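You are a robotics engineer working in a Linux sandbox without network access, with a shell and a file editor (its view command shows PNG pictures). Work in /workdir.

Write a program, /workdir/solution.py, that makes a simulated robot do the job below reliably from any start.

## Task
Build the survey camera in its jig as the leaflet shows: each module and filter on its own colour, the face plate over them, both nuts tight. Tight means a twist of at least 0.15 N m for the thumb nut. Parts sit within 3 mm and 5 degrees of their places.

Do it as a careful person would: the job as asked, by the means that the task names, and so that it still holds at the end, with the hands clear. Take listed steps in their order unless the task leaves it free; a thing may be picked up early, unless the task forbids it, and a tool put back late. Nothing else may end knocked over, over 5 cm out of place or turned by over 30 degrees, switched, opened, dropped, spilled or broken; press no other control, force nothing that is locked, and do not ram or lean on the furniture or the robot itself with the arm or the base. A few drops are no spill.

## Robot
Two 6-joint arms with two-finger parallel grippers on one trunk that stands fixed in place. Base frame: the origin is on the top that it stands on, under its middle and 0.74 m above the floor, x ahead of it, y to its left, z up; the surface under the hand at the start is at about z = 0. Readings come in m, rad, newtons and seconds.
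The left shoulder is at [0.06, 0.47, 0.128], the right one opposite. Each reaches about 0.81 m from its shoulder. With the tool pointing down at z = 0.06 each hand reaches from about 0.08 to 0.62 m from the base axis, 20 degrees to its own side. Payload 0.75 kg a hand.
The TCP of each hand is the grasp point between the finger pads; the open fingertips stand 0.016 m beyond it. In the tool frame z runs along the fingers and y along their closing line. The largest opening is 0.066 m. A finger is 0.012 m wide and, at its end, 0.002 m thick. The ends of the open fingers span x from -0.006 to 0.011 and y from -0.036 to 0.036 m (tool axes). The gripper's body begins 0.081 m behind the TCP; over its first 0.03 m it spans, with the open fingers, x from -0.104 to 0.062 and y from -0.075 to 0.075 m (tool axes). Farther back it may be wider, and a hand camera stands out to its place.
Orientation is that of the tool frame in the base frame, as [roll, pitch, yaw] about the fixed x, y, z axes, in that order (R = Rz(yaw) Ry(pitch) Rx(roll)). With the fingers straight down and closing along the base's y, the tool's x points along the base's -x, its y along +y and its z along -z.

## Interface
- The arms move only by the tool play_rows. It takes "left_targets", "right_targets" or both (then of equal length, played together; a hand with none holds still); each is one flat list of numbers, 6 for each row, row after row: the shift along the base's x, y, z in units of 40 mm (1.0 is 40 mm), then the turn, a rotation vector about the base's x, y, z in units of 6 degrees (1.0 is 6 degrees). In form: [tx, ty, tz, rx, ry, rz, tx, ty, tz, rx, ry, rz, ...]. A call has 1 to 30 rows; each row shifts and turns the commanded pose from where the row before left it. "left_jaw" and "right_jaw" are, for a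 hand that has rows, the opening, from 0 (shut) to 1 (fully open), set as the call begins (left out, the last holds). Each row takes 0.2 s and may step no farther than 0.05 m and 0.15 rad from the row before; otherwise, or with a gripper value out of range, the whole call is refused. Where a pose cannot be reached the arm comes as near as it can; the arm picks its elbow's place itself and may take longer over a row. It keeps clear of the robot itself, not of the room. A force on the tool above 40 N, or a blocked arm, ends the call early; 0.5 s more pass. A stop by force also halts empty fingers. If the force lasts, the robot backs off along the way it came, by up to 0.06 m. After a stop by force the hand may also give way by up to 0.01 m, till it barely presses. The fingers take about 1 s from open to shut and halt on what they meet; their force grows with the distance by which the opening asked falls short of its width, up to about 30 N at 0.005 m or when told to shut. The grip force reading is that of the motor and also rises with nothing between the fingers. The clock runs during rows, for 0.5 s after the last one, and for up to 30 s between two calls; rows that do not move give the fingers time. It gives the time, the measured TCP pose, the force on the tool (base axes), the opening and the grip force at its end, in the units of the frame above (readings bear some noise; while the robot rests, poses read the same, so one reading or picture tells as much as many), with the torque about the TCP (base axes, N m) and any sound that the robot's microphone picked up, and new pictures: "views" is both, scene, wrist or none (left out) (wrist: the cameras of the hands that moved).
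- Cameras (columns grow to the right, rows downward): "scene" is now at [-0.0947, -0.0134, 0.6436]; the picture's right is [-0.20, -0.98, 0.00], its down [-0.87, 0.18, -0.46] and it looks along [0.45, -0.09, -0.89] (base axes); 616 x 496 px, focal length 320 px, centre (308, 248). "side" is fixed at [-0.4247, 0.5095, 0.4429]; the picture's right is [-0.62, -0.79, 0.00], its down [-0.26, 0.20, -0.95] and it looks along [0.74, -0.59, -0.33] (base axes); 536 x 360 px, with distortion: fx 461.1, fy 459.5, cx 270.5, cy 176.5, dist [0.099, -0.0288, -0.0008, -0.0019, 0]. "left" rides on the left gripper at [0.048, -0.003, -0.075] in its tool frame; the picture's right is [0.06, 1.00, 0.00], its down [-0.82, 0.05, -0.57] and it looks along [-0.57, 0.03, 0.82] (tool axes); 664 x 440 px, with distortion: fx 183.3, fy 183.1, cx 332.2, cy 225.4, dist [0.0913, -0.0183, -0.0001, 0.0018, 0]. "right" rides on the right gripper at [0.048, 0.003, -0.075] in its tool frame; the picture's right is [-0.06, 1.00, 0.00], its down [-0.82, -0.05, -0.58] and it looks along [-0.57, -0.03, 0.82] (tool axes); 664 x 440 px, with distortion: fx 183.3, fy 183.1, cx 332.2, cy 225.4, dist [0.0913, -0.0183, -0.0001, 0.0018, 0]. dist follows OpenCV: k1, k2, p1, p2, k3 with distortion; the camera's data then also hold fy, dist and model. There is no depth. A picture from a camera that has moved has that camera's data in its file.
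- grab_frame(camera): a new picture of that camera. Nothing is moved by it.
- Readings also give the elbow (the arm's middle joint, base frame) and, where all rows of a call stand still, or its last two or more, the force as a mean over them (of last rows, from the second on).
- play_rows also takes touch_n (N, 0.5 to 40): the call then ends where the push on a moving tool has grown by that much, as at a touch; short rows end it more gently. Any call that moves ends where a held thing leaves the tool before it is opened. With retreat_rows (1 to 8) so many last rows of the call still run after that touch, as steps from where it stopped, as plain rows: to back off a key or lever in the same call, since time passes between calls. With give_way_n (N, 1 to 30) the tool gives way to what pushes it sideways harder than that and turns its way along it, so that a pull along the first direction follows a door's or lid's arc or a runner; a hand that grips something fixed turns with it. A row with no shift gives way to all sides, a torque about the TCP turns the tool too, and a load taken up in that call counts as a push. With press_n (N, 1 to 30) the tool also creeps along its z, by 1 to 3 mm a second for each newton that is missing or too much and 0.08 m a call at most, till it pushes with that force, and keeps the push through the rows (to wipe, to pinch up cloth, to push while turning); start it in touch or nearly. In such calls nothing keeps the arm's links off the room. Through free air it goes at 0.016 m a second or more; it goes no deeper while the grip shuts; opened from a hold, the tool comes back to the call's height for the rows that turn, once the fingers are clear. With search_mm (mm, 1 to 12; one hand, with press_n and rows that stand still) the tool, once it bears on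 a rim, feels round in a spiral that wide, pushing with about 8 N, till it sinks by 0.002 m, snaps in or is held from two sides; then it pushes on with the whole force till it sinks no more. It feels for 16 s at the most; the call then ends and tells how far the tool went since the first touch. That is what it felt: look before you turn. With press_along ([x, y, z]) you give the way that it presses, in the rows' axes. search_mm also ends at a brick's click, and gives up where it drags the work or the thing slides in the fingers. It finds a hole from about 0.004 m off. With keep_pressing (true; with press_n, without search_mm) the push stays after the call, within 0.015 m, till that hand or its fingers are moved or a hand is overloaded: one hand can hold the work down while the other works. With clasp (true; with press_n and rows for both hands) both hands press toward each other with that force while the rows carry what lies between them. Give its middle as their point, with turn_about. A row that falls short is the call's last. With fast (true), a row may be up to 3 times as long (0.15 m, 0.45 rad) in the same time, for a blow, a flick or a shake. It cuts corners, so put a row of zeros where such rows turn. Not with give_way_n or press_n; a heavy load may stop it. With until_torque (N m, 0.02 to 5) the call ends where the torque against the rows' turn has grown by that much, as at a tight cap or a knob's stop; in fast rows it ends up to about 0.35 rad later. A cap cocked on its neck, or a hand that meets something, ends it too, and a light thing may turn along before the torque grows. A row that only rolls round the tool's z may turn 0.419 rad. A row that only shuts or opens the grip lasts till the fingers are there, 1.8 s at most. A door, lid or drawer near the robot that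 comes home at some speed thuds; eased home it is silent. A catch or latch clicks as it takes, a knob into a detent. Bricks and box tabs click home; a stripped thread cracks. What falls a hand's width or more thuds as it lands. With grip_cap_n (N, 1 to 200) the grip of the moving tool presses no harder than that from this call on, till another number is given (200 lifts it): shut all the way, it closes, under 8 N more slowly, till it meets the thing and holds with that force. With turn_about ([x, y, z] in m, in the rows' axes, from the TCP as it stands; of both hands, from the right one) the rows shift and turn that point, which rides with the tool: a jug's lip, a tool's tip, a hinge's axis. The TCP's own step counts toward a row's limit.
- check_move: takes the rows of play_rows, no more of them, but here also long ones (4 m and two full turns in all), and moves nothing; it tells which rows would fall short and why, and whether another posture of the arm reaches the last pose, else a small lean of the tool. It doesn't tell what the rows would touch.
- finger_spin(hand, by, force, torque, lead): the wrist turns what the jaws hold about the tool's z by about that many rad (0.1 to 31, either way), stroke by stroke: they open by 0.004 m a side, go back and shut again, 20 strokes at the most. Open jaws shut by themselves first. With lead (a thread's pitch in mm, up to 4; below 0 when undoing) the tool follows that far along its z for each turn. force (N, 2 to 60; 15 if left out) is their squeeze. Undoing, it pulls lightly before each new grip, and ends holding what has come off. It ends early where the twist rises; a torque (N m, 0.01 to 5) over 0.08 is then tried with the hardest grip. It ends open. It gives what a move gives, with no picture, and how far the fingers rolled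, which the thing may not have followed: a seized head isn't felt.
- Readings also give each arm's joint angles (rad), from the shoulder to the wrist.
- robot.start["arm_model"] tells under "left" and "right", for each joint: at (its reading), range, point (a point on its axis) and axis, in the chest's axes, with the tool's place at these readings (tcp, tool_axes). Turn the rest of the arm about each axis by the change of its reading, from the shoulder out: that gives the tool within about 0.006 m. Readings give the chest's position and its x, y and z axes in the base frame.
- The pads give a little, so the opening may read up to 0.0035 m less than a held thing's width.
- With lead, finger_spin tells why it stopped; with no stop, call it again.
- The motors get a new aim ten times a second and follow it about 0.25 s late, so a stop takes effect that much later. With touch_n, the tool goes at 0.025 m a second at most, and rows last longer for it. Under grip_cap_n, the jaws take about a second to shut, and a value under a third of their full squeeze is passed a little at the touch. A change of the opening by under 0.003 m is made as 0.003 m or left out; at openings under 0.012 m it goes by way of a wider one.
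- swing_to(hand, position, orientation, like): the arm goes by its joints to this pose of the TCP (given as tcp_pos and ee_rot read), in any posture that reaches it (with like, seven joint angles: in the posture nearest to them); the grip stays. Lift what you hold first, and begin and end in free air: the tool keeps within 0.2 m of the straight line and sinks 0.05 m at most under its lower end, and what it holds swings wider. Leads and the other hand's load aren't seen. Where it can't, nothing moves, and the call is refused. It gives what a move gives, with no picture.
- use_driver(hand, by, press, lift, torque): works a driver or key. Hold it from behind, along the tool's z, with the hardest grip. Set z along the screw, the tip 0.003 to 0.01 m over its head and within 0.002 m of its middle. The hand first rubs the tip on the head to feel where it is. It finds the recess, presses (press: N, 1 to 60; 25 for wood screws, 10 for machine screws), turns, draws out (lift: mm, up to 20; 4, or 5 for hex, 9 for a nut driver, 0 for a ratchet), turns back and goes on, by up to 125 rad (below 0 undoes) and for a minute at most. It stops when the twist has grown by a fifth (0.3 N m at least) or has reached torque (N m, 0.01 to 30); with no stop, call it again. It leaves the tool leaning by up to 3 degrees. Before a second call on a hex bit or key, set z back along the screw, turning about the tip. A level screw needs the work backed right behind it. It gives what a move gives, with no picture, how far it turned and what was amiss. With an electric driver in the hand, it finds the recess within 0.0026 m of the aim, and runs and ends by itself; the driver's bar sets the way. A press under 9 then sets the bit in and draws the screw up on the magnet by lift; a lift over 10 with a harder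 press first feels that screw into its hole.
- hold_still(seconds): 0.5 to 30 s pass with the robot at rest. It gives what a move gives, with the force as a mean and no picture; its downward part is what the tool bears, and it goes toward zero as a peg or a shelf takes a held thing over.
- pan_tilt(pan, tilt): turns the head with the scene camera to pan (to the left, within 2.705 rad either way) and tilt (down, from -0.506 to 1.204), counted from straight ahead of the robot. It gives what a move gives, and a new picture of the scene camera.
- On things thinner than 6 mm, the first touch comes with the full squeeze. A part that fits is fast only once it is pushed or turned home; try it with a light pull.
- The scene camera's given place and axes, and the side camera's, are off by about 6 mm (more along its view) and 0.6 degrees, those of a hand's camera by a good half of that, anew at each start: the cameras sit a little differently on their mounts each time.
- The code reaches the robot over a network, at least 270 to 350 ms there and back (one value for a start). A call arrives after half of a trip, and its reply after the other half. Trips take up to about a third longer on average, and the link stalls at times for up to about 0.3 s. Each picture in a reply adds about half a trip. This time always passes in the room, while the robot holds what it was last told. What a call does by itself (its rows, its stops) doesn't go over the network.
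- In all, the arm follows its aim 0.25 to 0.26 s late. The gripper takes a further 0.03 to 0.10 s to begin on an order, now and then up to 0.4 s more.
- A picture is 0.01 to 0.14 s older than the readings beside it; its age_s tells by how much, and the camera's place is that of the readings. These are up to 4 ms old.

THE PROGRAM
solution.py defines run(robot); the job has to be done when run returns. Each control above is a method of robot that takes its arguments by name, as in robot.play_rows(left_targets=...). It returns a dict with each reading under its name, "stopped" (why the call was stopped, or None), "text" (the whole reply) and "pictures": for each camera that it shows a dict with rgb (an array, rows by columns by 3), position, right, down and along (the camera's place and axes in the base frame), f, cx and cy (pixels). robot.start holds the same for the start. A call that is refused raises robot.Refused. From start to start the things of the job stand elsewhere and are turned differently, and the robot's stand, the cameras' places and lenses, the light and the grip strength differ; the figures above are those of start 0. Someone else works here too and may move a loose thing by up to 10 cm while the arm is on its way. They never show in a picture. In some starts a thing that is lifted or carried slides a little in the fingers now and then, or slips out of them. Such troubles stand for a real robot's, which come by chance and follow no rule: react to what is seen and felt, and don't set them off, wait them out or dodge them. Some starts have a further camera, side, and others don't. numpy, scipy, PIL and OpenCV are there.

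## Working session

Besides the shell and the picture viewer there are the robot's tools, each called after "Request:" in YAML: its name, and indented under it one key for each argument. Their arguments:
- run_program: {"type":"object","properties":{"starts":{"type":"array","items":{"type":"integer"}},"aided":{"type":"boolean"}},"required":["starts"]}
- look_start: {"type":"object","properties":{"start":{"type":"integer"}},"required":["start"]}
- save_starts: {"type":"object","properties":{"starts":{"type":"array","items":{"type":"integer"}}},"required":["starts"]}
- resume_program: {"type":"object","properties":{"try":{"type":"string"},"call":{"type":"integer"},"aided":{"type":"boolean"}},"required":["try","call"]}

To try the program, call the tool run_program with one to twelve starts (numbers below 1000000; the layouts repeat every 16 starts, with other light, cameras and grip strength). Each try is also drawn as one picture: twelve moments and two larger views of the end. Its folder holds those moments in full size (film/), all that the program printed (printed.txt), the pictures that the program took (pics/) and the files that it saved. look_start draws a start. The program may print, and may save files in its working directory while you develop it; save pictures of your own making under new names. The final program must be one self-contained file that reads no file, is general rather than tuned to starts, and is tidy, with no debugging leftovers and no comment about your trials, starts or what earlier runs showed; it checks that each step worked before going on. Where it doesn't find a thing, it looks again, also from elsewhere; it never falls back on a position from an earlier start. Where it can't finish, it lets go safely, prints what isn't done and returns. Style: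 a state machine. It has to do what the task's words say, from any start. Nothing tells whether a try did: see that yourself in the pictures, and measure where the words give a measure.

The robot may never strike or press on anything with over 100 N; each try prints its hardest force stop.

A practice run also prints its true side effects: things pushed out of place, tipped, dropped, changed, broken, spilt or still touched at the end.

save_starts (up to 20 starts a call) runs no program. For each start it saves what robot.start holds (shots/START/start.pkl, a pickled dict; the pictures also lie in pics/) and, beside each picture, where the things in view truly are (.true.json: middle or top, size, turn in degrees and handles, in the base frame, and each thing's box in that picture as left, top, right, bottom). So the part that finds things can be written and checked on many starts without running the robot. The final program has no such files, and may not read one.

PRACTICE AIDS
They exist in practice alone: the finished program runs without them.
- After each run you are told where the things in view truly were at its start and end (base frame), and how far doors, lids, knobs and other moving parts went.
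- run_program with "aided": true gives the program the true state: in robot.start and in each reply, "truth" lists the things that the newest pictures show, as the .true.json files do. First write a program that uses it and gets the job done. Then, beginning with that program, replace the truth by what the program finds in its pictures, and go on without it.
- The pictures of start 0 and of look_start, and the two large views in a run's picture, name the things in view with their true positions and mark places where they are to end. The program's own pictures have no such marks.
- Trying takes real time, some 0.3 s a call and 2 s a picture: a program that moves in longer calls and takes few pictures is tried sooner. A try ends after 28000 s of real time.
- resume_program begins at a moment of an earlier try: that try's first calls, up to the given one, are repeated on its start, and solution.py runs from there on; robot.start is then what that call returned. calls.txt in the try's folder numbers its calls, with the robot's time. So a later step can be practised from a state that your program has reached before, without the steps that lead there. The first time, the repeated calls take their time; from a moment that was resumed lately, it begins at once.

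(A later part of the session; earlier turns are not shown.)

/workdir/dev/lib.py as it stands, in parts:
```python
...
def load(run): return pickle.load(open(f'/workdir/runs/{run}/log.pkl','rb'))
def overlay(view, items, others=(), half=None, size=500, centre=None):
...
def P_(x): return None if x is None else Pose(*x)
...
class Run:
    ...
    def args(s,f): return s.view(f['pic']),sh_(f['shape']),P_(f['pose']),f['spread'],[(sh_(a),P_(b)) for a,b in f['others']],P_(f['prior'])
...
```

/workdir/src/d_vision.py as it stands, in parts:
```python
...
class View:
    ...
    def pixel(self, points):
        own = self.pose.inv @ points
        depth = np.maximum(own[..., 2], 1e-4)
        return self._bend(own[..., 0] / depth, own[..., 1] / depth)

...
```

```bash
cd /workdir && grep -n "" runs/024_start52/say.txt | sed -n '/START_THREAD/,$p' | head -230 | cut -c1-200
```

```text
376:START_THREAD gold thumb nut left c249 t=582.0 cpu=41 
377:   roll t=585.0 w=22.2 g=23.8 tz=-0.04 q5=2.847 lag5=3  
378:   look#80 c252 t=588.0 w=22.2 tool [283.6 -36.9  90.5] truth [([285, 202, 11], 61.0, 0), ([289, -49, 73], -39.0, 0)]
379:     fit sight_held nut:gol 0.97 30 d [  0.2  -0.7   0.3 -32.   -8.7  -0.1] at [283.7 -37.   61.4] lean 0.7
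380:     fit sight_work plate:bla 0.77 160 d [-0.6  0.1 -0.4  4.2  1.1 -0.6] at [282.4  32.3  45.2] lean 0.3
381:   look#81 c255 t=593.6 w=22.2 tool [282.9 -35.3  86.8] truth [([285, 202, 11], 61.0, 0), ([288, -48, 69], -39.0, 2)]
382:     fit sight_held nut:gol 0.86 24 d [-0.1  0.  -0.5 -8.4  8.8 -0.5] at [283.1 -35.9  57.2] lean 1.8
383:     fit sight_work plate:bla 0.81 158 d [-0.8  0.6  0.1  0.8 -0.8 -8.3] at [281.6  32.9  45.3] lean 0.3
384:     offset [-1.6 -0.4  2.8] lean 0.7 held [ 0.6 -0.1 29.6]
385:   look#82 c259 t=601.0 w=22.2 tool [281.5 -37.2  94.7] truth [([285, 202, 11], 61.0, 0), ([287, -49, 77], -39.0, 2)]
386:     fit sight_held nut:gol 0.93 26 d [ 0.1 -0.3  0.4 -6.1 -5.1  0.1] at [282.1 -38.   65.5] lean 2.5
387:     fit sight_work plate:bla 0.81 178 d [-0.2 -0.5  0.   0.6  1.1 -0.6] at [281.4  32.5  45.3] lean 0.4
388:     offset [-1.8  1.5 11.1] lean 1.1 held [ 0.9 -0.2 29.2]
389:   look#83 c263 t=608.4 w=22.2 tool [280.2 -34.7  84.2] truth [([285, 202, 11], 61.0, 0), ([286, -47, 66], -39.0, 1)]
390:     fit sight_held nut:gol 0.84 26 d [-0.1  0.   0.1 10.3  5.8 -0. ] at [280.4 -34.9  55. ] lean 0.5
391:     fit sight_work plate:bla 0.76 158 d [ 0.1  0.4 -0.1  0.  -0.8 -1.3] at [281.5  32.8  45.2] lean 0.3
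392:     offset [ 1.1 -0.5  0.9] lean 1.1 held [ 0.8 -0.  29.1]
393:   look#84 c265 t=612.2 w=22.2 tool [281.2 -35.7  83.1] truth [([285, 202, 11], 61.0, 0), ([287, -48, 65], -39.0, 1)]
394:     fit sight_held nut:gol 0.87 26 d [-0.1  0.3  0.  12.7  8.7  0. ] at [281.7 -36.3  54. ] lean 1.1
395:     fit sight_work plate:bla 0.77 165 d [-0.6 -0.5  0.7 -1.5 -4.8  4.8] at [280.9  32.3  45.9] lean 0.4
396:     offset [-0.6 -0.3 -1. ] lean 0.6 held [ 0.5  0.  29.1]
397:   roll t=617.5 w=22.2 g=24.2 tz=0.02 q5=-2.847 lag5=-9  
398:   look#85 c267 t=618.5 w=22.2 tool [281.9 -35.6  82.2] truth [([285, 202, 11], 61.0, 0), ([287, -48, 64], -5.0, 0)]
399:     fit sight_held nut:gol 1.00 28 d [-0.4  0.3 -0.3 15.2  8.1  0.1] at [282.3 -35.9  52.8] lean 0.5
400:     fit sight_work plate:bla 0.73 77 d [-0.   0.5 -1.2 -6.8  4.3  3.7] at [280.9  32.8  44.6] lean 0.1
401:     offset [-1.  -0.3 -1.4] lean 1.5 held [ 0.1  0.1 29.4]
402:SCREW gold thumb nut left c267 t=618.5 cpu=44 
403:   grip t=620.7 w=32.3 g=0.0 tz=0.02 q5=-2.857 lag5=1  
404:   roll t=624.7 w=32.3 g=0.0 tz=0.02 q5=2.846 lag5=4  
405:   look#86 c270 t=625.8 w=32.3 tool [281.1 -34.9  81.5] truth [([285, 202, 11], 61.0, 0), ([287, -48, 64], -5.0, 0)]
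406:     fit sight_work plate:bla 0.80 198 d [ 0.3 -0.3  0.7  6.9  0.5 -3.7] at [281.2  32.5  45.3] lean 0.3
407:     fit sight_nut nut:gol 0.95 39 d [ 1.1 -0.2 -0.7  9.6  2.4  0.1] at [282.3 -36.3  53. ] lean 1.0
408:   grip t=629.7 w=22.4 g=24.1 tz=-0.04 q5=2.848 lag5=-2  
409:   roll t=634.7 w=22.4 g=24.3 tz=0.02 q5=-2.838 lag5=-12  
410:SCREW gold thumb nut left c275 t=635.9 cpu=45 
411:   grip t=637.4 w=32.3 g=0.1 tz=0.0 q5=-2.850 lag5=-0  
412:   roll t=641.2 w=32.3 g=0.1 tz=-0.05 q5=2.838 lag5=12  
413:   look#87 c278 t=642.3 w=32.3 tool [281.3 -36.6  77.5] truth [([285, 202, 11], 61.0, 0), ([287, -48, 63], 27.0, 0)]
414:     fit sight_work plate:bla 0.80 193 d [ 0.1 -0.2 -0.1 -0.5  0.5 -3.7] at [281.3  32.3  45.2] lean 0.2
415:     fit sight_nut nut:gol 0.95 38 d [ 1.2 -0.4 -0.5  5.6  4.8 -0. ] at [282.3 -36.7  52.5] lean 1.1
416:   grip t=648.2 w=22.6 g=23.4 tz=-0.03 q5=2.845 lag5=-1  
417:   roll t=653.3 w=22.6 g=24.5 tz=0.08 q5=-2.840 lag5=-10  
418:SCREW gold thumb nut left c284 t=654.4 cpu=45 
419:   grip t=655.9 w=32.5 g=0.0 tz=-0.01 q5=-2.846 lag5=-4  
420:   roll t=660.0 w=32.5 g=0.0 tz=-0.04 q5=2.846 lag5=4  
421:   look#88 c287 t=661.1 w=32.5 tool [281.3 -36.2  78.3] truth [([285, 202, 11], 61.0, 0), ([287, -48, 63], 57.0, 0)]
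422:     fit sight_work plate:bla 0.80 198 d [-0.2  0.1 -0.2 -1.1  0.9 -2. ] at [281.1  32.4  45. ] lean 0.2
423:     fit sight_nut nut:gol 1.00 40 d [ 1.4 -0.5 -0.6  2.3  5.1 -0.1] at [282.2 -36.7  51.5] lean 1.3
424:   grip t=667.1 w=22.6 g=24.6 tz=0.03 q5=2.848 lag5=-2  
425:   roll t=672.1 w=22.6 g=23.6 tz=0.05 q5=-2.834 lag5=-16  
426:SCREW gold thumb nut left c293 t=673.2 cpu=46 
427:   grip t=674.8 w=32.6 g=0.0 tz=-0.01 q5=-2.852 lag5=1  
428:   roll t=678.8 w=32.6 g=0.0 tz=-0.01 q5=2.842 lag5=8  
429:   look#89 c296 t=679.9 w=32.6 tool [281.2 -36.9  77.7] truth [([285, 202, 11], 61.0, 0), ([287, -48, 62], 89.0, 0)]
430:     fit sight_work plate:bla 0.76 176 d [-0.1  0.1  0.2  1.5 -1.5 -1.1] at [281.   32.5  45.2] lean 0.3
431:     fit sight_nut nut:gol 1.00 40 d [ 1.6 -1.1 -0.   1.   3.3 -0.1] at [282.2 -37.2  51.5] lean 1.4
432:   grip t=683.9 w=22.7 g=24.3 tz=0.0 q5=2.847 lag5=-1  
433:   roll t=689.0 w=22.4 g=24.3 tz=0.06 q5=-2.840 lag5=-10  
434:SCREW gold thumb nut left c301 t=690.2 cpu=46 
435:   grip t=691.6 w=32.3 g=0.0 tz=0.03 q5=-2.850 lag5=-0  
436:   roll t=695.6 w=32.3 g=0.2 tz=0.02 q5=2.834 lag5=16  
437:   look#90 c304 t=696.7 w=32.3 tool [281.2 -36.7  77.9] truth [([285, 202, 11], 61.0, 0), ([287, -48, 61], 118.0, 0)]
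438:     fit sight_work plate:bla 0.80 179 d [-0.2  0.7  0.1  0.2  1.3  7.6] at [280.7  33.2  45.3] lean 0.3
439:     fit sight_nut nut:gol 0.95 39 d [ 1.5 -0.7 -0.5  7.7  1.7  0.1] at [282.4 -36.   50.3] lean 1.1
440:   grip t=701.0 w=22.7 g=24.1 tz=-0.02 q5=2.836 lag5=4  
441:   roll t=706.8 w=22.6 g=24.6 tz=0.05 q5=0.944 lag5=-4  
442:   roll t=711.5 w=22.6 g=24.3 tz=0.06 q5=-0.955 lag5=-5  
443:   roll t=716.1 w=22.6 g=24.1 tz=0.05 q5=-2.846 lag5=-4  
444:SCREW gold thumb nut left c311 t=717.2 cpu=47 
445:   grip t=718.7 w=32.5 g=0.1 tz=-0.02 q5=-2.854 lag5=4  
446:   roll t=722.6 w=32.5 g=0.0 tz=-0.01 q5=2.831 lag5=19  
447:   look#91 c314 t=723.7 w=32.5 tool [281.9 -35.8  74.4] truth [([285, 202, 11], 61.0, 0), ([288, -48, 60], 147.0, 0)]
448:     fit sight_work plate:bla 0.76 194 d [ 0.1 -1.  -0.1 -0.2 -0.   1. ] at [280.9  32.2  45.2] lean 0.3
449:     fit sight_nut nut:gol 0.97 39 d [ 1.3  0.1 -1.2  8.6  5.5 -0. ] at [282.4 -36.3  48.9] lean 0.9
450:   grip t=727.7 w=22.6 g=24.5 tz=0.01 q5=2.838 lag5=3  
451:   roll t=733.5 w=22.6 g=24.1 tz=0.02 q5=0.938 lag5=3  
452:   roll t=739.1 w=22.4 g=24.0 tz=-0.13 q5=-0.704 lag5=1 stopped in row 18 (left hand): the torque grew by the amount asked; the commanded pose is now the measured one 
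453:TIGHTEN gold thumb nut left c319 t=739.1 cpu=47 
454:   roll t=740.1 w=22.4 g=23.9 tz=0.19 q5=-0.705 lag5=-19  
455:   roll t=741.4 w=22.4 g=23.7 tz=0.22 q5=-0.721 lag5=-23  
456:   roll t=742.5 w=22.4 g=23.8 tz=0.27 q5=-0.741 lag5=-23  
457:   roll t=743.7 w=22.4 g=24.3 tz=0.26 q5=-0.759 lag5=-25  
458:   roll t=744.8 w=22.4 g=23.9 tz=0.27 q5=-0.780 lag5=-24  
459:   roll t=745.9 w=22.6 g=23.6 tz=0.29 q5=-0.804 lag5=-20  
460:   roll t=747.3 w=22.6 g=23.5 tz=0.26 q5=-0.817 lag5=-26  
461:   roll t=748.4 w=22.6 g=23.8 tz=0.31 q5=-0.834 lag5=-29  
462:   roll t=749.5 w=22.4 g=24.2 tz=0.23 q5=-0.855 lag5=-28  
463:   roll t=750.7 w=22.4 g=24.1 tz=0.29 q5=-0.875 lag5=-29  
464:   roll t=751.8 w=22.4 g=23.9 tz=0.28 q5=-0.896 lag5=-27  
465:   grip t=753.4 w=32.3 g=0.0 tz=-0.02 q5=-0.916 lag5=-8  
466:   look#92 c334 t=757.8 w=32.3 tool [281.6 -33.7 105.9] truth [([285, 202, 11], 61.0, 0), ([287, -48, 60], -66.0, 0)]
467:     fit sight_work plate:bla 0.68 132 d [ 0.4 -0.5 -0.7 -2.8 -3.1 -7.4] at [281.2  31.7  44.4] lean 0.1
468:     fit sight_nut nut:gol 0.90 36 d [ 1.8  1.6  1.8  7.  -0.4  0.1] at [282.7 -35.2  50.6] lean 1.4
469:CHOOSE gold thumb nut left c334 t=757.8 cpu=47 
470:APPROACH gold thumb nut left c334 t=757.8 cpu=48 
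471:   look#93 c336 t=763.1 w=41.4 tool [276.1 212.8 112.4] truth [([285, 202, 11], 61.0, 0), ([287, -48, 60], -66.0, 0)]
472:     slide nut:gol 0.98 [0. 0. 0. 0.]
473:     fit sight_loose nut:gol 0.96 43 d [-0.2  0.7  0.2  1.1  1.  -0. ] at [276.5 214.    0.3] lean 0.1
474:GRASP gold thumb nut left c336 t=763.1 cpu=48 
475:   look#94 c339 t=768.9 w=41.4 tool [275.9 214.8  60.9] truth [([285, 202, 11], 61.0, 0), ([287, -48, 60], -66.0, 0)]
476:     slide nut:gol 0.99 [0. 0. 0. 0.]
477:     fit sight_loose nut:gol 0.95 38 d [ 0.   0.5  0.6 11.4  4.4  0.3] at [276.5 214.5   0.9] lean 0.7
478:   grip t=778.6 w=22.9 g=23.8 tz=0.03 q5=-0.700 lag5=-1  
479:CARRY gold thumb nut left c345 t=781.3 cpu=48 
480:   look#95 c346 t=782.5 w=22.9 tool [278.2 214.6 110.8] truth [([287, 202, 101], 61.0, 0), ([287, -48, 60], -66.0, 0)]
481:     fit sight_held nut:gol 0.80 32 d [-0.  -1.   0.1 -3.8  5.4 -0. ] at [278.2 213.4  90.9] lean 0.5
482:START_THREAD gold thumb nut left c347 t=789.1 cpu=48 
483:   roll t=790.4 w=22.9 g=23.5 tz=0.0 q5=2.838 lag5=12  
484:   look#96 c350 t=793.4 w=22.9 tool [279.7  98.9  86.8] truth [([286, 88, 78], -105.0, 0), ([287, -48, 60], -66.0, 0)]
485:     fit sight_held nut:gol 0.90 37 d [ 0.1 -0.4  0.5 -8.8  7.1  0.1] at [279.5  99.8  67.4] lean 0.4
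486:     fit sight_work plate:bla 0.72 106 d [0.7 0.6 0.9 1.2 5.3 0.8] at [282.   32.4  45.3] lean 0.3
487:   look#97 c352 t=796.9 w=22.9 tool [281.5  99.3  78.3] truth [([288, 88, 69], -105.0, 0), ([287, -48, 60], -66.0, 0)]
488:     fit sight_held nut:gol 0.97 39 d [ 0.1 -0.4  0.5 -7.6  0.4 -0. ] at [281.5  99.6  59.4] lean 0.7
489:     fit sight_work plate:bla 0.80 100 d [-0.1 -0.3  0.2 -1.1 -5.2 -0.3] at [281.8  32.1  45.5] lean 0.1
490:     offset [-0.6  0.1  4.3] lean 0.6 held [-0.3  0.  18.9]
491:   look#98 c354 t=800.8 w=22.9 tool [281.6  99.2  73.8] truth [([288, 88, 65], -105.0, 0), ([287, -48, 60], -66.0, 0)]
492:     fit sight_held nut:gol 1.00 40 d [ 0.2 -0.1  0.2  1.6 -9.8  0.1] at [281.8  99.4  55.1] lean 0.9
493:     fit sight_work plate:bla 0.83 100 d [-0.3  0.1 -0.1  0.5 -1.3  3.8] at [281.6  32.1  45.4] lean 0.2
494:     offset [-1.4  0.5  0.1] lean 0.6 held [-0.2 -0.2 18.7]
495:   roll t=806.0 w=22.9 g=23.9 tz=-0.05 q5=-2.845 lag5=-12  
496:   look#99 c356 t=807.1 w=22.9 tool [281.5  99.   73.2] truth [([288, 88, 64], -70.0, 0), ([287, -48, 60], -66.0, 0)]
497:     fit sight_held nut:gol 0.98 40 d [-0.8  0.5 -1.   5.6 11.8  0.1] at [280.7  99.8  53.4] lean 0.3
498:     fit sight_work plate:bla 0.89 162 d [-0.1 -0.2  0.3 -2.4  5.7  7.3] at [281.4  31.9  45.7] lean 0.2
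499:     offset [-1.  -0.2 -1.7] lean 0.6 held [-1.2  0.  19.7]
500:SCREW gold thumb nut left c356 t=807.1 cpu=50 
501:   grip t=809.2 w=31.8 g=0.1 tz=-0.04 q5=-2.855 lag5=-2  
502:   roll t=813.0 w=31.8 g=0.1 tz=-0.01 q5=2.841 lag5=9  
503:   look#100 c359 t=814.2 w=31.8 tool [282.1  98.8  73.4] truth [([288, 88, 64], -70.0, 0), ([287, -48, 60], -66.0, 0)]
504:     fit sight_work plate:bla 0.73 93 d [-0.1  0.1 -0.4  1.6 -2.  -1.6] at [281.4  32.   45.3] lean 0.1
505:     fit sight_nut nut:gol 0.97 37 d [ 1.4 -0.5  0.4 -8.1 -0.4 -0. ] at [281.2  98.9  54.5] lean 0.6
506:   grip t=820.2 w=22.7 g=24.0 tz=0.02 q5=2.844 lag5=-2  
507:   roll t=825.3 w=22.7 g=23.9 tz=0.04 q5=-2.842 lag5=-8  
508:SCREW gold thumb nut left c365 t=826.4 cpu=50 
509:   grip t=827.9 w=32.6 g=0.0 tz=-0.01 q5=-2.852 lag5=1  
510:   roll t=831.8 w=32.6 g=0.0 tz=-0.01 q5=2.836 lag5=14  
511:   look#101 c368 t=832.9 w=32.6 tool [280.2 100.1  76.5] truth [([288, 88, 63], -34.0, 0), ([288, -48, 60], -66.0, 0)]
512:     fit sight_work plate:bla 0.76 93 d [-0.1  0.5  0.1  1.1 -2.1  0.3] at [281.3  32.6  45.4] lean 0.2
513:     fit sight_nut nut:gol 0.90 36 d [  1.1  -0.1  -0.9 -15.3   4.4  -0. ] at [280.8  99.8  52.7] lean 1.0
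514:   grip t=836.9 w=22.4 g=24.1 tz=-0.04 q5=2.843 lag5=-2  
515:   roll t=841.9 w=22.4 g=24.2 tz=0.04 q5=-2.840 lag5=-10  
516:SCREW gold thumb nut left c373 t=843.0 cpu=51 
517:   grip t=844.5 w=32.3 g=0.1 tz=0.07 q5=-2.849 lag5=-1  
518:   roll t=848.4 w=32.3 g=0.0 tz=0.02 q5=2.834 lag5=16  
519:   look#102 c376 t=849.5 w=32.3 tool [280.1 100.9  73.6] truth [([288, 88, 63], 1.0, 0), ([287, -48, 60], -66.0, 0)]
520:     fit sight_work plate:bla 0.83 100 d [-0.  -0.7  0.4 -0.5 -4.4  0.8] at [281.3  31.9  45.8] lean 0.3
521:     fit sight_nut nut:gol 0.93 37 d [  1.3   0.   -0.6 -14.4  10.1  -0.1] at [280.8  99.3  52.6] lean 1.0
522:   grip t=853.7 w=22.4 g=24.2 tz=0.02 q5=2.839 lag5=1  
523:   roll t=858.7 w=22.4 g=23.7 tz=0.05 q5=-2.837 lag5=-13  
524:SCREW gold thumb nut left c381 t=859.8 cpu=51 
525:   grip t=861.3 w=32.3 g=0.1 tz=0.03 q5=-2.851 lag5=1  
526:   roll t=865.3 w=32.3 g=0.1 tz=-0.01 q5=2.840 lag5=10  
527:   look#103 c384 t=866.4 w=32.3 tool [280.2  99.9  75.3] truth [([287, 88, 62], 35.0, 0), ([288, -48, 60], -66.0, 0)]
528:     fit sight_work plate:bla 0.80 97 d [ 0.2  0.3 -0.3 -0.3  4.5  3.6] at [281.5  32.2  45.4] lean 0.1
529:     fit sight_nut nut:gol 0.90 36 d [  1.1   0.1  -1.  -13.    2.7  -0. ] at [280.6  99.7  51.2] lean 0.9
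530:   grip t=872.3 w=22.6 g=24.6 tz=-0.05 q5=2.847 lag5=-0  
531:   roll t=877.3 w=22.6 g=23.8 tz=0.03 q5=-2.840 lag5=-10  
532:SCREW gold thumb nut left c390 t=878.4 cpu=52 
533:   grip t=880.1 w=32.6 g=0.0 tz=-0.03 q5=-2.849 lag5=-2  
534:   roll t=884.0 w=32.6 g=0.1 tz=-0.03 q5=2.836 lag5=14  
535:   look#104 c393 t=885.1 w=32.6 tool [280.3 100.   73.3] truth [([287, 88, 61], 68.0, 0), ([288, -48, 60], -66.0, 0)]
536:     fit sight_work plate:bla 0.84 104 d [-0.3 -0.3  0.1  0.4 -4.9 -1.1] at [281.2  31.8  45.5] lean 0.4
537:     fit sight_nut nut:gol 0.92 36 d [  1.3   0.1  -0.7 -15.5   8.   -0.1] at [280.6  99.3  50.9] lean 1.0
538:   grip t=889.3 w=22.9 g=23.9 tz=-0.04 q5=2.843 lag5=3  
539:   roll t=896.8 w=22.9 g=23.6 tz=-0.01 q5=0.948 lag5=-1  
540:   roll t=902.7 w=22.9 g=23.9 tz=-0.01 q5=-0.949 lag5=-4  
541:   roll t=907.7 w=22.9 g=24.3 tz=0.0 q5=-2.848 lag5=-2  
542:SCREW gold thumb nut left c400 t=908.9 cpu=52 
543:   grip t=910.4 w=31.8 g=0.1 tz=-0.01 q5=-2.853 lag5=2  
544:   roll t=914.4 w=31.8 g=0.0 tz=0.03 q5=2.835 lag5=15  
545:   look#105 c403 t=915.6 w=31.8 tool [280.4  98.9  72.5] truth [([287, 88, 60], 101.0, 0), ([288, -48, 60], -65.0, 0)]
546:     fit sight_work plate:bla 0.80 100 d [ 0.5  0.  -0.   0.5  1.   3.4] at [281.7  31.9  45.5] lean 0.3
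547:     fit sight_nut nut:gol 0.95 38 d [ 1.3  0.3 -0.9 -8.3  4.2 -0.1] at [280.8  99.6  50. ] lean 0.6
548:   grip t=917.6 w=22.9 g=24.0 tz=-0.06 q5=2.843 lag5=7  
549:   roll t=925.1 w=22.9 g=24.0 tz=0.08 q5=0.954 lag5=-3  
550:   roll t=929.9 w=23.0 g=23.6 tz=0.1 q5=-0.937 lag5=-13  
551:   roll t=938.0 w=0.0 g=19.5 tz=-0.02 q5=-2.741 lag5=3 stopped in row 19 (left hand): the held thing left the tool; the commanded pose is now the measured one 
552:TIGHTEN gold thumb nut left c408 t=938.0 cpu=53 
553:   roll t=939.1 w=0.0 g=18.8 tz=0.03 q5=-2.755 lag5=-2  
554:   roll t=940.2 w=0.0 g=18.2 tz=0.06 q5=-2.775 lag5=-3  
555:   roll t=941.4 w=0.0 g=19.4 tz=0.06 q5=-2.794 lag5=-4  
556:   roll t=942.4 w=0.0 g=18.2 tz=0.03 q5=-2.815 lag5=-2  
557:   roll t=943.5 w=0.0 g=18.6 tz=0.06 q5=-2.838 lag5=0  
558:   roll t=944.6 w=0.0 g=18.5 tz=0.02 q5=-2.860 lag5=2  
559:   roll t=945.6 w=0.0 g=18.9 tz=0.02 q5=-2.878 lag5=0  
560:   roll t=946.7 w=0.0 g=19.0 tz=0.05 q5=-2.897 lag5=-0  
561:   roll t=947.9 w=0.0 g=19.0 tz=0.04 q5=-2.915 lag5=-3  
562:   roll t=949.2 w=0.0 g=18.8 tz=0.03 q5=-2.933 lag5=-5  
563:   roll t=950.4 w=0.0 g=19.0 tz=0.05 q5=-2.956 lag5=-1  
564:   grip t=952.0 w=32.0 g=0.0 tz=0.03 q5=-2.958 lag5=0  
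565:SCREW gold thumb nut left c421 t=953.1 cpu=53 
566:   grip t=954.4 w=32.0 g=0.0 tz=0.02 q5=-2.959 lag5=3  
567:   roll t=956.7 w=32.2 g=0.5 tz=-0.06 q5=-1.151 lag5=3 stopped in row 7 (left hand): the arm was blocked (hand on something outside); the commanded pose is now the measured one ['stops so far: 1']
568:RECOVER gold thumb nut left c423 t=956.7 cpu=53 stopped in row 7 (left hand): the arm was blocked (hand on something outside); the commanded pose is now the measured one
569:   follow t=958.8 w=32.0 g=0.1 tz=0.01 q5=-1.179 lag5=32  ['stops so far: 1']
570:SEARCH gold thumb nut left c425 t=959.9 cpu=53 
571:   follow t=965.7 w=32.0 g=0.0 tz=-0.03 q5=0.040 lag5=2  ['stops so far: 1']
572:   follow t=976.6 w=65.9 g=0.0 tz=0.02 q5=1.118 lag5=2  ['stops so far: 1']
573:   look t=977.7 w=65.9 g=0.1 tz=0.0 q5=1.118 lag5=2  ['stops so far: 1']
574:   look#106 c431 t=977.7 w=65.9 tool [262.1  48.  160.5] truth [([277, 98, 68], 39.0, 10), ([371, 0, 67], -22.0, 10)]
575:   follow t=982.0 w=65.9 g=0.1 tz=0.08 q5=0.641 lag5=1  ['stops so far: 1']
576:   look t=983.1 w=65.9 g=0.1 tz=0.01 q5=0.642 lag5=1  ['stops so far: 1']
577:   look#107 c433 t=983.1 w=65.9 tool [359.8 248.5 171.6] truth [([277, 98, 68], 39.0, 10), ([371, 0, 67], -22.0, 10)]
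578:   follow t=987.6 w=65.9 g=0.0 tz=0.03 q5=1.330 lag5=6  ['stops so far: 1']
579:   look t=988.7 w=65.9 g=0.0 tz=0.0 q5=1.330 lag5=5  ['stops so far: 1']
580:   look#108 c435 t=988.7 w=65.9 tool [120.5 200.7 173.8] truth [([277, 98, 68], 39.0, 10), ([371, 0, 67], -22.0, 10)]
581:   follow t=994.0 w=65.9 g=0.2 tz=0.0 q5=-0.070 lag5=6  ['stops so far: 1']
582:   look t=995.1 w=65.9 g=0.1 tz=-0.03 q5=-0.069 lag5=6  ['stops so far: 1']
583:   look#109 c437 t=995.1 w=65.9 tool [360.1 500.9 168. ] truth [([277, 98, 68], 39.0, 10), ([371, 0, 67], -22.0, 10)]
584:   follow t=998.4 w=65.9 g=0.1 tz=-0.03 q5=0.039 lag5=5  ['stops so far: 1']
585:   follow t=1003.1 w=65.6 g=0.1 tz=-0.03 q5=1.098 lag5=-2  ['stops so far: 1']
586:   look t=1004.2 w=65.6 g=0.1 tz=-0.04 q5=1.098 lag5=-2  ['stops so far: 1']
587:   look#110 c440 t=1004.2 w=65.6 tool [260.1 -49.7 162. ] truth [([277, 98, 68], 39.0, 10), ([371, 0, 67], -22.0, 10)]
588:   follow t=1008.6 w=65.6 g=0.1 tz=0.0 q5=0.607 lag5=-7  ['stops so far: 1']
589:   look t=1009.7 w=65.6 g=0.1 tz=-0.03 q5=0.607 lag5=-6  ['stops so far: 1']
590:   look#111 c442 t=1009.7 w=65.6 tool [ 358.9 -249.4  175.1] truth [([277, 98, 68], 39.0, 10), ([371, 0, 67], -22.0, 10)]
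591:   follow t=1014.3 w=65.6 g=0.1 tz=-0.02 q5=1.337 lag5=-12  ['stops so far: 1']
592:   look t=1015.4 w=65.6 g=0.0 tz=-0.01 q5=1.337 lag5=-12  ['stops so far: 1']
593:   look#112 c444 t=1015.4 w=65.6 tool [ 119.1 -200.7  173.4] truth [([277, 98, 68], 39.0, 10), ([371, 0, 67], -22.0, 10)]
594:   follow t=1020.7 w=65.6 g=0.1 tz=0.0 q5=-0.147 lag5=3  ['stops so far: 1']
595:   look t=1021.8 w=65.6 g=0.1 tz=0.01 q5=-0.147 lag5=3  ['stops so far: 1']
596:   look#113 c446 t=1021.8 w=65.6 tool [ 360.1 -501.6  164.9] truth [([277, 98, 68], 39.0, 10), ([371, 0, 67], -22.0, 10)]
597:GIVE_UP gold thumb nut right c446 t=1021.8 cpu=60 the gold thumb nut was not found
598:   follow t=1025.1 w=65.6 g=0.1 tz=0.05 q5=-0.047 lag5=8  ['stops so far: 1']
```

```bash
cd /workdir && ls runs/024_start52 runs/024_start52/film; cp dev/view/a.png view/a.png 2>/dev/null; cat > dev/t.py <<'EOF'
from lib import *
R=Run('024_start52')
ims=[cv2.imread(R.files[n])[60:380,130:530] for n in (99,104,105,106)]
R=Run('024_start50')
ims+=[cv2.imread(R.files[n])[60:380,130:530] for n in (89,90,91,92)]
cv2.imwrite('/workdir/view/b.png',np.vstack([np.hstack(ims[i:i+4]) for i in (0,4)]))
EOF
cd dev && python t.py; sed -n 400,425p ../runs/024_start52/calls.txt | cut -c1-200
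```

```text
runs/024_start52:
calls.txt
film
film.png
log.pkl
pics
printed.txt
say.txt
solution.py

runs/024_start52/film:
00_0s.png
01_34s.png
02_82s.png
03_122s.png
04_197s.png
05_275s.png
06_436s.png
07_596s.png
08_739s.png
09_865s.png
10_969s.png
11_1025s.png
400 908.9 s play_rows
401 910.4 s play_rows
402 914.4 s play_rows
403 915.6 s play_rows
404 917.6 s play_rows
405 918.8 s play_rows
406 925.1 s play_rows
407 929.9 s play_rows
408 938.0 s play_rows
409 939.1 s play_rows
410 940.2 s play_rows
411 941.4 s play_rows
412 942.4 s play_rows
413 943.5 s play_rows
414 944.6 s play_rows
415 945.6 s play_rows
416 946.7 s play_rows
417 947.9 s play_rows
418 949.2 s play_rows
419 950.4 s play_rows
420 952.0 s play_rows
421 953.1 s swing_to
422 954.4 s play_rows
423 956.7 s play_rows
424 958.8 s play_rows
425 959.9 s swing_to
```

View /workdir/view/a.png

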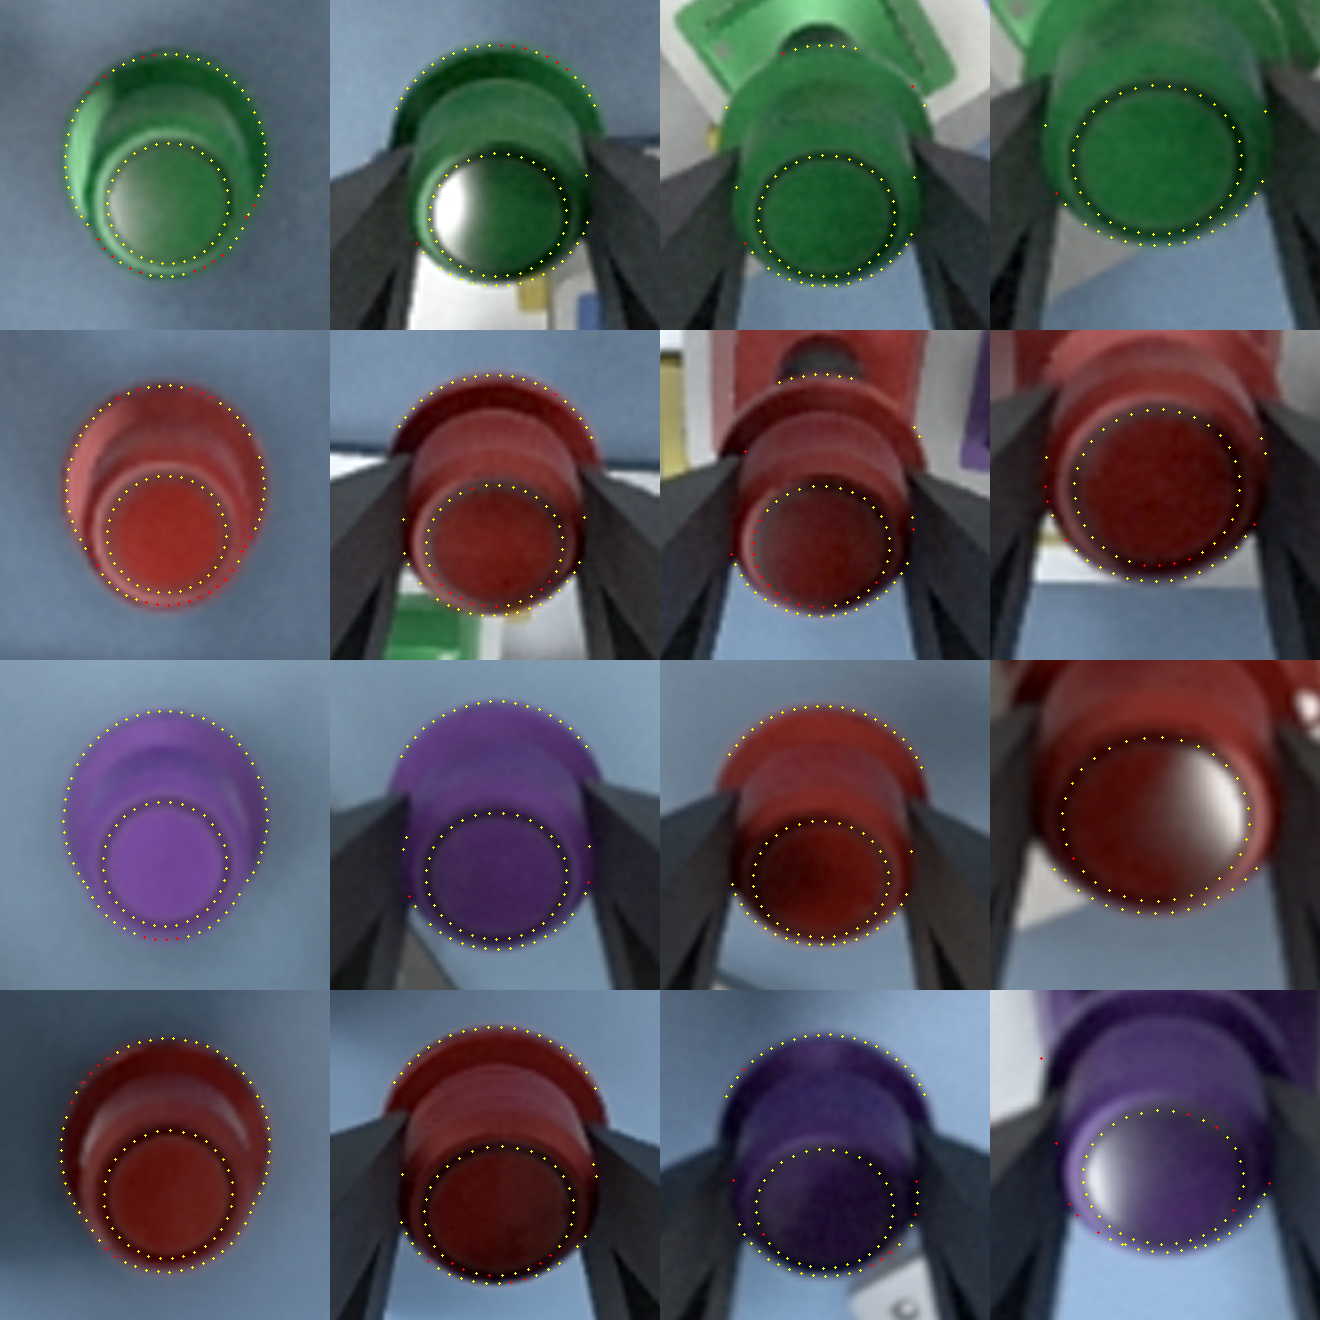

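View /workdir/view/b.png

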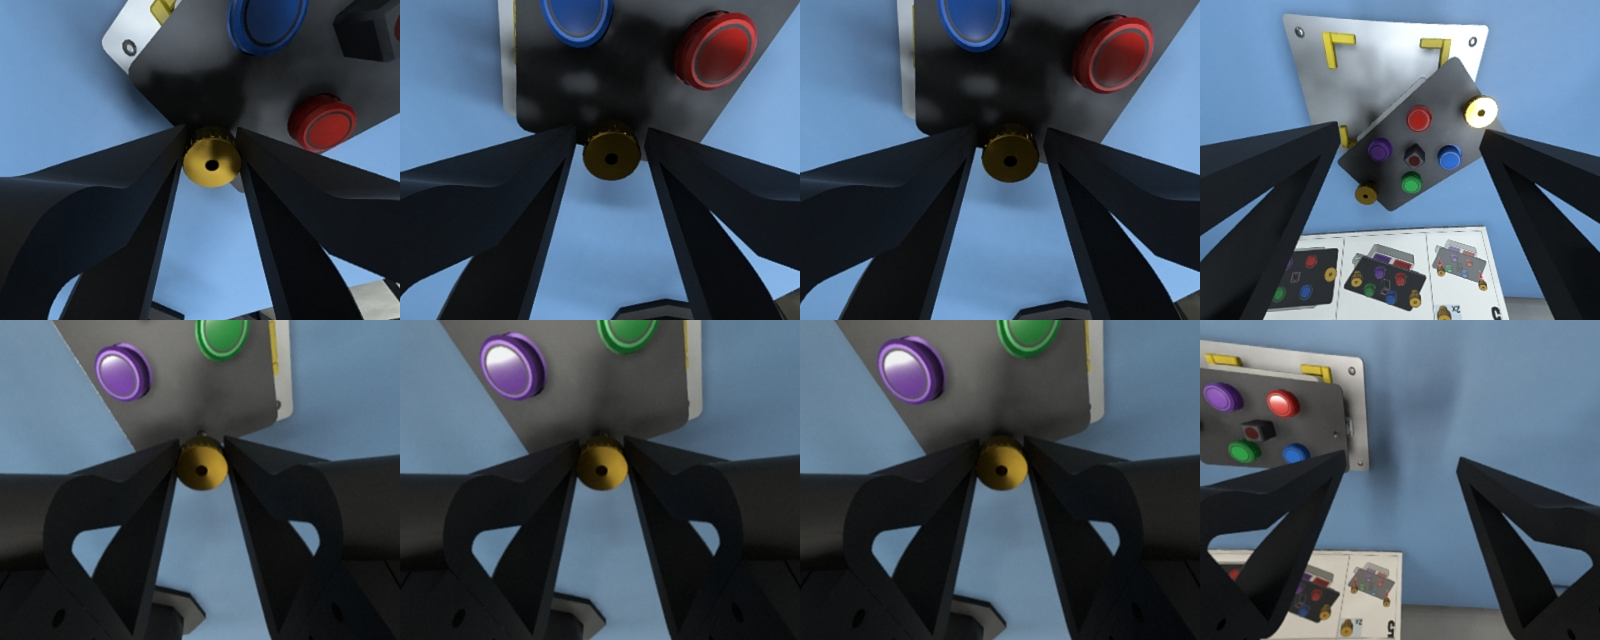

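```bash
cd /workdir && for s in 50 52; do grep -n "" runs/024_start$s/say.txt | sed -n '/SEAT black face/,/CHOOSE/p' | cut -c1-200; done; cat > dev/t.py <<'EOF'
from lib import *
ims=[]
for r in ('024_start48','024_start49','024_start52'):
    R=Run(r)
    for f in R.fits:
        if f['who']=='inspect' and len(f['shape'])==4:
            v,shape,pose,spread,others,prior=R.args(f)
            c=v.pixel(pose@np.array([0,0,.012]))
            if abs((P_(f['found']).p-pose.p)[2])>.002: ims+=[np.vstack([overlay(v,[(shape,pose)],others,half=32,centre=c,size=450),overlay(v,[(shape,P_(f['found']))],others,half=32,centre=c,size=450)])]
cv2.imwrite('/workdir/view/a.png',np.hstack(ims))
EOF
cd dev && python t.py
```

```text
343:SEAT black face plate right c248 t=559.0 cpu=38 
344:   look#78 c250 t=562.0 w=15.0 tool [283.1 -82.   92. ] truth [([287, -81, 84], -90.0, 0)]
345:     fit sight_held plate:bla 0.93 204 d [0.  0.  0.  0.  0.5 0.4] at [283.2 -85.4  70.8] lean 0.2
346:     fit sight_work housing:whi 0.79 26 d [ 0.4 -0.7 -0.5  0.1 -0.9 20.6] at [283.8 -85.4  -0.4] lean 0.1
347:   look#79 c254 t=569.6 w=15.0 tool [283.1 -81.   86.5] truth [([287, -80, 78], -90.0, 0)]
348:     fit sight_held plate:bla 0.87 194 d [-0.  -0.  -0.   0.1 -1.1 -0. ] at [283.2 -84.3  65.2] lean 0.1
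349:     fit sight_work housing:whi 0.91 20 d [ 0.8  0.2 -0.1 -1.2  0.2  4.1] at [284.2 -84.5  -0. ] lean 0.0
350:     offset [ 0.5  0.2 19.5] lean 0.0 held [ 3.3 -0.  21.3]
351:   look#80 c256 t=574.8 w=15.0 tool [283.8 -80.3  67. ] truth [([288, -79, 59], -90.0, 0)]
352:     fit sight_held plate:bla 0.95 154 d [ 0.   0.1 -0.2 -0.4 -1.5 -0.1] at [284.  -83.5  45.6] lean 0.5
353:     fit sight_work housing:whi 0.00 0 d [0. 0. 0. 0. 0. 0.] at [283.4 -84.7   0.1] lean 0.1
354:     offset [ 1.3 -0.6 -0.1] lean 0.4 held [ 3.3 -0.  21.4]
355:   grip t=576.9 w=24.0 g=0.1 tz=-0.01 q5=-0.499 lag5=2  
356:INSPECT black face plate right c258 t=579.1 cpu=40 
357:   look#81 c259 t=580.1 w=24.0 tool [283.5 -78.4 106.4] truth [([288, -79, 59], -90.0, 0)]
358:     fit sight_work housing:whi 0.00 0 d [0. 0. 0. 0. 0. 0.] at [283.4 -84.7   0.1] lean 0.1
359:     fit inspect plate:bla 0.87 185 d [ 0.6  1.6 -0.4  3.6  1.4  1.9] at [284.  -83.1  45.3] lean 0.3
360:CHOOSE black face plate right c259 t=580.1 cpu=41 
340:SEAT black face plate right c225 t=526.4 cpu=37 
341:   look#73 c227 t=529.4 w=15.0 tool [286.5  31.9  90.1] truth [([289, 20, 76], 90.0, 0)]
342:     fit sight_held plate:bla 0.37 85 d [-0.1 -0.1 -2.2 34.7  2.9 -3.1] at [282.8  31.6  65.9] lean 1.8
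343:     slide plate:bla 0.81 [-0.  -0.1 -7.   0. ]
344:     fit sight_held plate:bla 0.84 189 d [-0.1 -0.1 -5.1 -2.7 -2.9 -0.7] at [282.8  31.5  63. ] lean 0.4
345:     fit sight_held plate:bla 0.84 188 d [-0.1 -0.   1.9 -2.7 -3.  -0.7] at [282.8  31.5  63. ] lean 0.4
346:     fit sight_work housing:whi 0.47 14 d [ 1.6  0.  -4.8 -0.2  0.2  3.4] at [284.1  31.6  -4.7] lean 0.0
347:   look#74 c231 t=538.0 w=15.0 tool [286.7  31.7  89.6] truth [([289, 20, 76], 90.0, 0)]
348:     fit sight_held plate:bla 0.84 190 d [ 0.   0.   0.  -0.6 -0.3 -0.1] at [283.   31.5  62.5] lean 0.2
349:     fit sight_work housing:whi 0.72 13 d [ 0.1  1.5 -0.2 -0.6  0.4  3. ] at [282.6  33.2  -0.2] lean 0.0
350:     offset [-0.1 -0.5 16.9] lean 0.2 held [ 3.6 -0.  27.1]
351:   look#75 c233 t=543.2 w=15.0 tool [286.4  31.9  72.6] truth [([289, 20, 59], 90.0, 0)]
352:     fit sight_held plate:bla 0.90 155 d [ 0.   0.  -0.  -1.1  2.3  0.5] at [282.8  31.8  45.5] lean 0.1
353:     fit sight_work housing:whi 0.00 0 d [0. 0. 0. 0. 0. 0.] at [282.5  31.6   0. ] lean 0.0
354:     offset [ 0.2 -0.3 -0.1] lean 0.2 held [ 3.5 -0.  27.2]
355:   grip t=545.3 w=24.2 g=0.1 tz=0.05 q5=1.106 lag5=-3  
356:INSPECT black face plate right c235 t=547.6 cpu=40 
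357:   look#76 c236 t=548.8 w=24.2 tool [286.7  33.  109.2] truth [([289, 20, 59], 90.0, 0)]
358:     fit sight_work housing:whi 0.00 0 d [0. 0. 0. 0. 0. 0.] at [282.5  31.6   0. ] lean 0.0
359:     fit inspect plate:bla 0.90 271 d [ 0.6  0.6  0.1  0.2  1.1 -0.8] at [283.1  32.2  45.7] lean 0.1
360:CHOOSE black face plate right c236 t=548.8 cpu=40 
```

View /workdir/view/a.png

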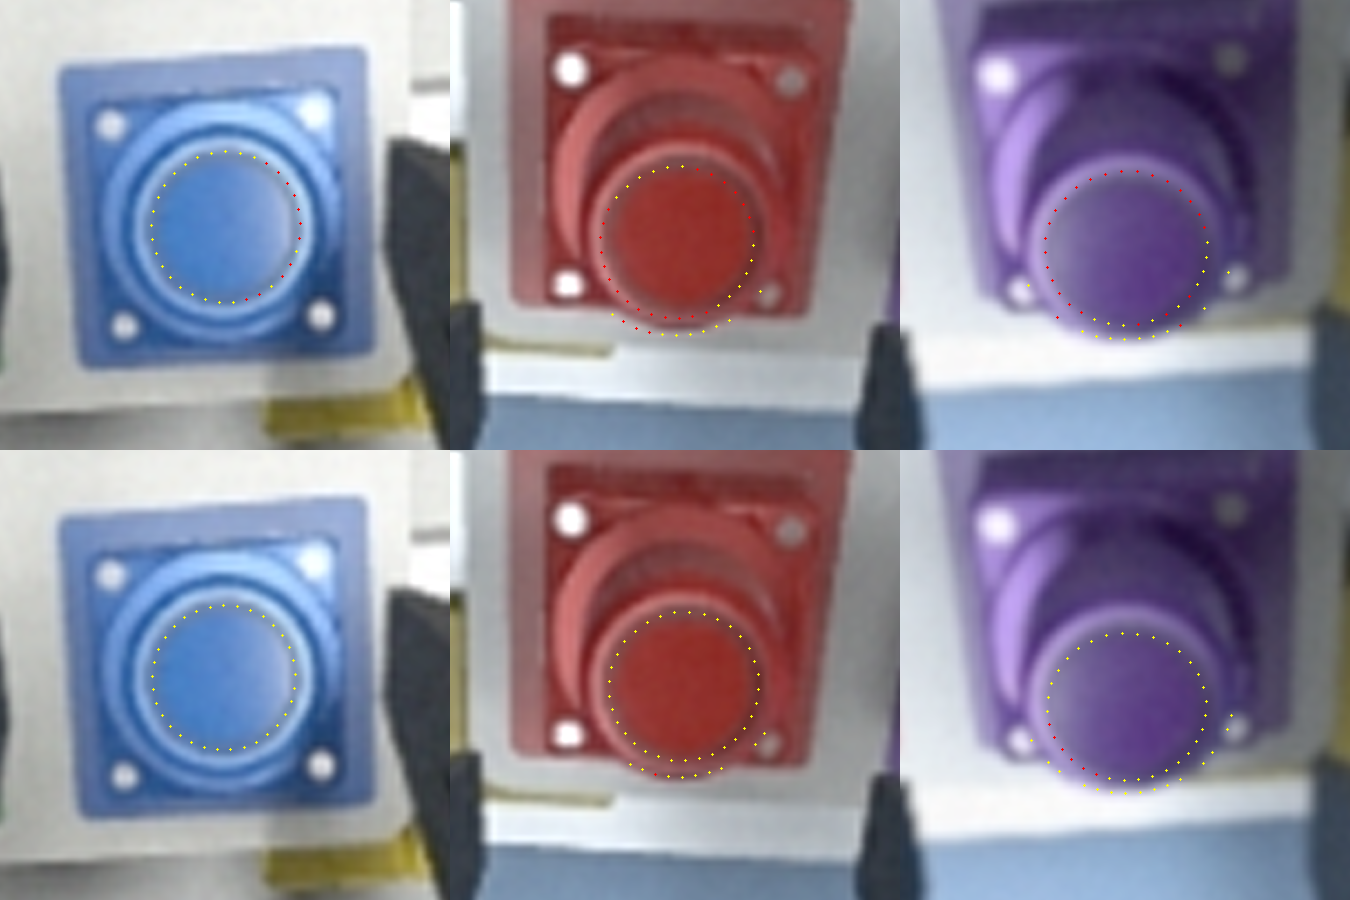

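```bash
cd /workdir && cat > dev/slips.py <<'EOF'
import sys,glob,pickle,numpy as np
for pat in sys.argv[1:]:
  for d in sorted(glob.glob(f'/workdir/runs/{pat}*')):
    try: L=pickle.load(open(d+'/log.pkl','rb'))
    except Exception: continue
    out=[];cur=None;state=None
    for e in L:
        if e['tag']=='state':
            state=e['name']
            if state=='carry': cur=[]; out.append(cur)
        if e['tag']=='look' and e['held'] is not None and e['truth'] and cur is not None:
            name=e['part'].replace('gold ','').replace('black ','')
            T=[t for t in e['truth'] if t['name']==name]
            if not T: cur.append(f"{state[0]}:gone"); continue
            t=min(T,key=lambda t:np.linalg.norm(np.array(t['centre'])-e['tool'][0]))
            if not cur: cur.append(name.split()[-1][:3])
            cur.append(f"{state[0]}{(e['tool'][0][2]-t['centre'][2])*1000:.0f}/{t.get('tilt')}")
    print(d.split('/')[-1],' | '.join(' '.join(c[:4]) for c in out))
EOF
python dev/slips.py 021 024; grep -n "" runs/024_start52/say.txt | sed -n '/APPROACH purple lens/,/GRASP/p' | cut -c1-200
```

```text
021_start48 mod c9/1 s8/1 s8/1 | mod c4/0 s5/0 s5/0 | mod c7/0 s6/0 s6/1 | mod c5/1 s6/0 s5/0 | fil c10/1 s10/2 s10/1
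021_start49 mod c6/0 s5/0 s6/1 | mod c6/0 s7/0 s7/1 | mod c5/0 s5/0 s5/0 | mod c5/1 s6/1 s6/0 | fil c10/0 s10/1 s10/1
021_start50 mod c13/1 s12/1 s12/0 | mod c6/1 s6/1 s6/1 | mod c6/1 s7/0 s7/0 | mod c5/0 s4/1 s5/1 | fil c12/1 s12/0 s12/1 | fil c12/0 s12/1 s12/0 | fil c14/0 s14/1 s15/0 | fil c12/0 s12/0 s15/1 | pla c9/0 s15/0 s15/0 | nut c9/0 p9/1 | nut c5/0 p4/0 | nut c5/1 p5/1
021_start52 mod c8/1 s7/0 s7/0 | mod c6/1 s5/1 s5/1 | mod c6/0 s6/0 s6/0 | mod c6/0 s6/1 s5/1 | fil c9/0 s9/0 s9/0 | fil c13/0 s14/0 s14/0 | fil c11/0 s11/0 s12/1
024_start48 mod c8/0 s6/1 s7/1 | mod c7/0 s7/1 s7/0 | mod c6/0 s5/0 s5/0 | mod c6/0 s4/1 s4/0 | fil c12/0 s13/1 s12/0 | fil c10/0 s9/0 s9/0
024_start49 mod c4/0 s5/0 s5/0 | mod c5/0 s4/0 s5/0 | mod c5/0 s5/0 s5/0 | mod c5/0 s5/0 s6/0 | fil c11/0 s9/1 s10/1
024_start50 mod c10/1 s9/1 s9/0 | mod c6/0 s4/1 s6/0 | mod c5/0 s5/0 s6/0 | mod c4/0 s4/1 s4/0 | fil c12/1 s13/1 s13/0 | fil c12/0 s12/1 s12/0 | fil c9/0 s10/1 s9/1 | fil c13/1 s12/1 s12/1 | pla c8/0 s8/0 s8/0 | nut c7/1 p7/1 | nut c9/0 s9/0 s8/0
024_start52 mod c7/1 s6/0 s5/0 | mod c6/0 s5/1 s5/0 | mod c6/0 s7/1 s8/0 | mod c7/0 s6/0 s6/0 | fil c11/0 s12/1 s12/0 | fil c14/0 s15/0 s15/0 | fil c11/0 s10/0 s10/1 | fil c11/0 s10/0 s10/0 | pla c10/1 s14/0 s14/0 | nut c19/1 s17/0 s18/2 | nut c10/0 s9/0 s9/0
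261:APPROACH purple lens filter left c167 t=385.6 cpu=27 
262:   look#55 c170 t=396.7 w=41.9 tool [ 303.8 -128.9  106.5] truth [([311, -143, 9], 89.0, 0)]
263:     slide filter:pur 0.47 [ 6. -2.  0.  0.]
264:     fit sight_loose filter:pur 0.90 83 d [-0.7  1.1 -0.4  1.4 -1.2  0. ] at [ 308.5 -130.9   -0.4] lean 0.1
265:GRASP purple lens filter right c170 t=396.7 cpu=27 
```

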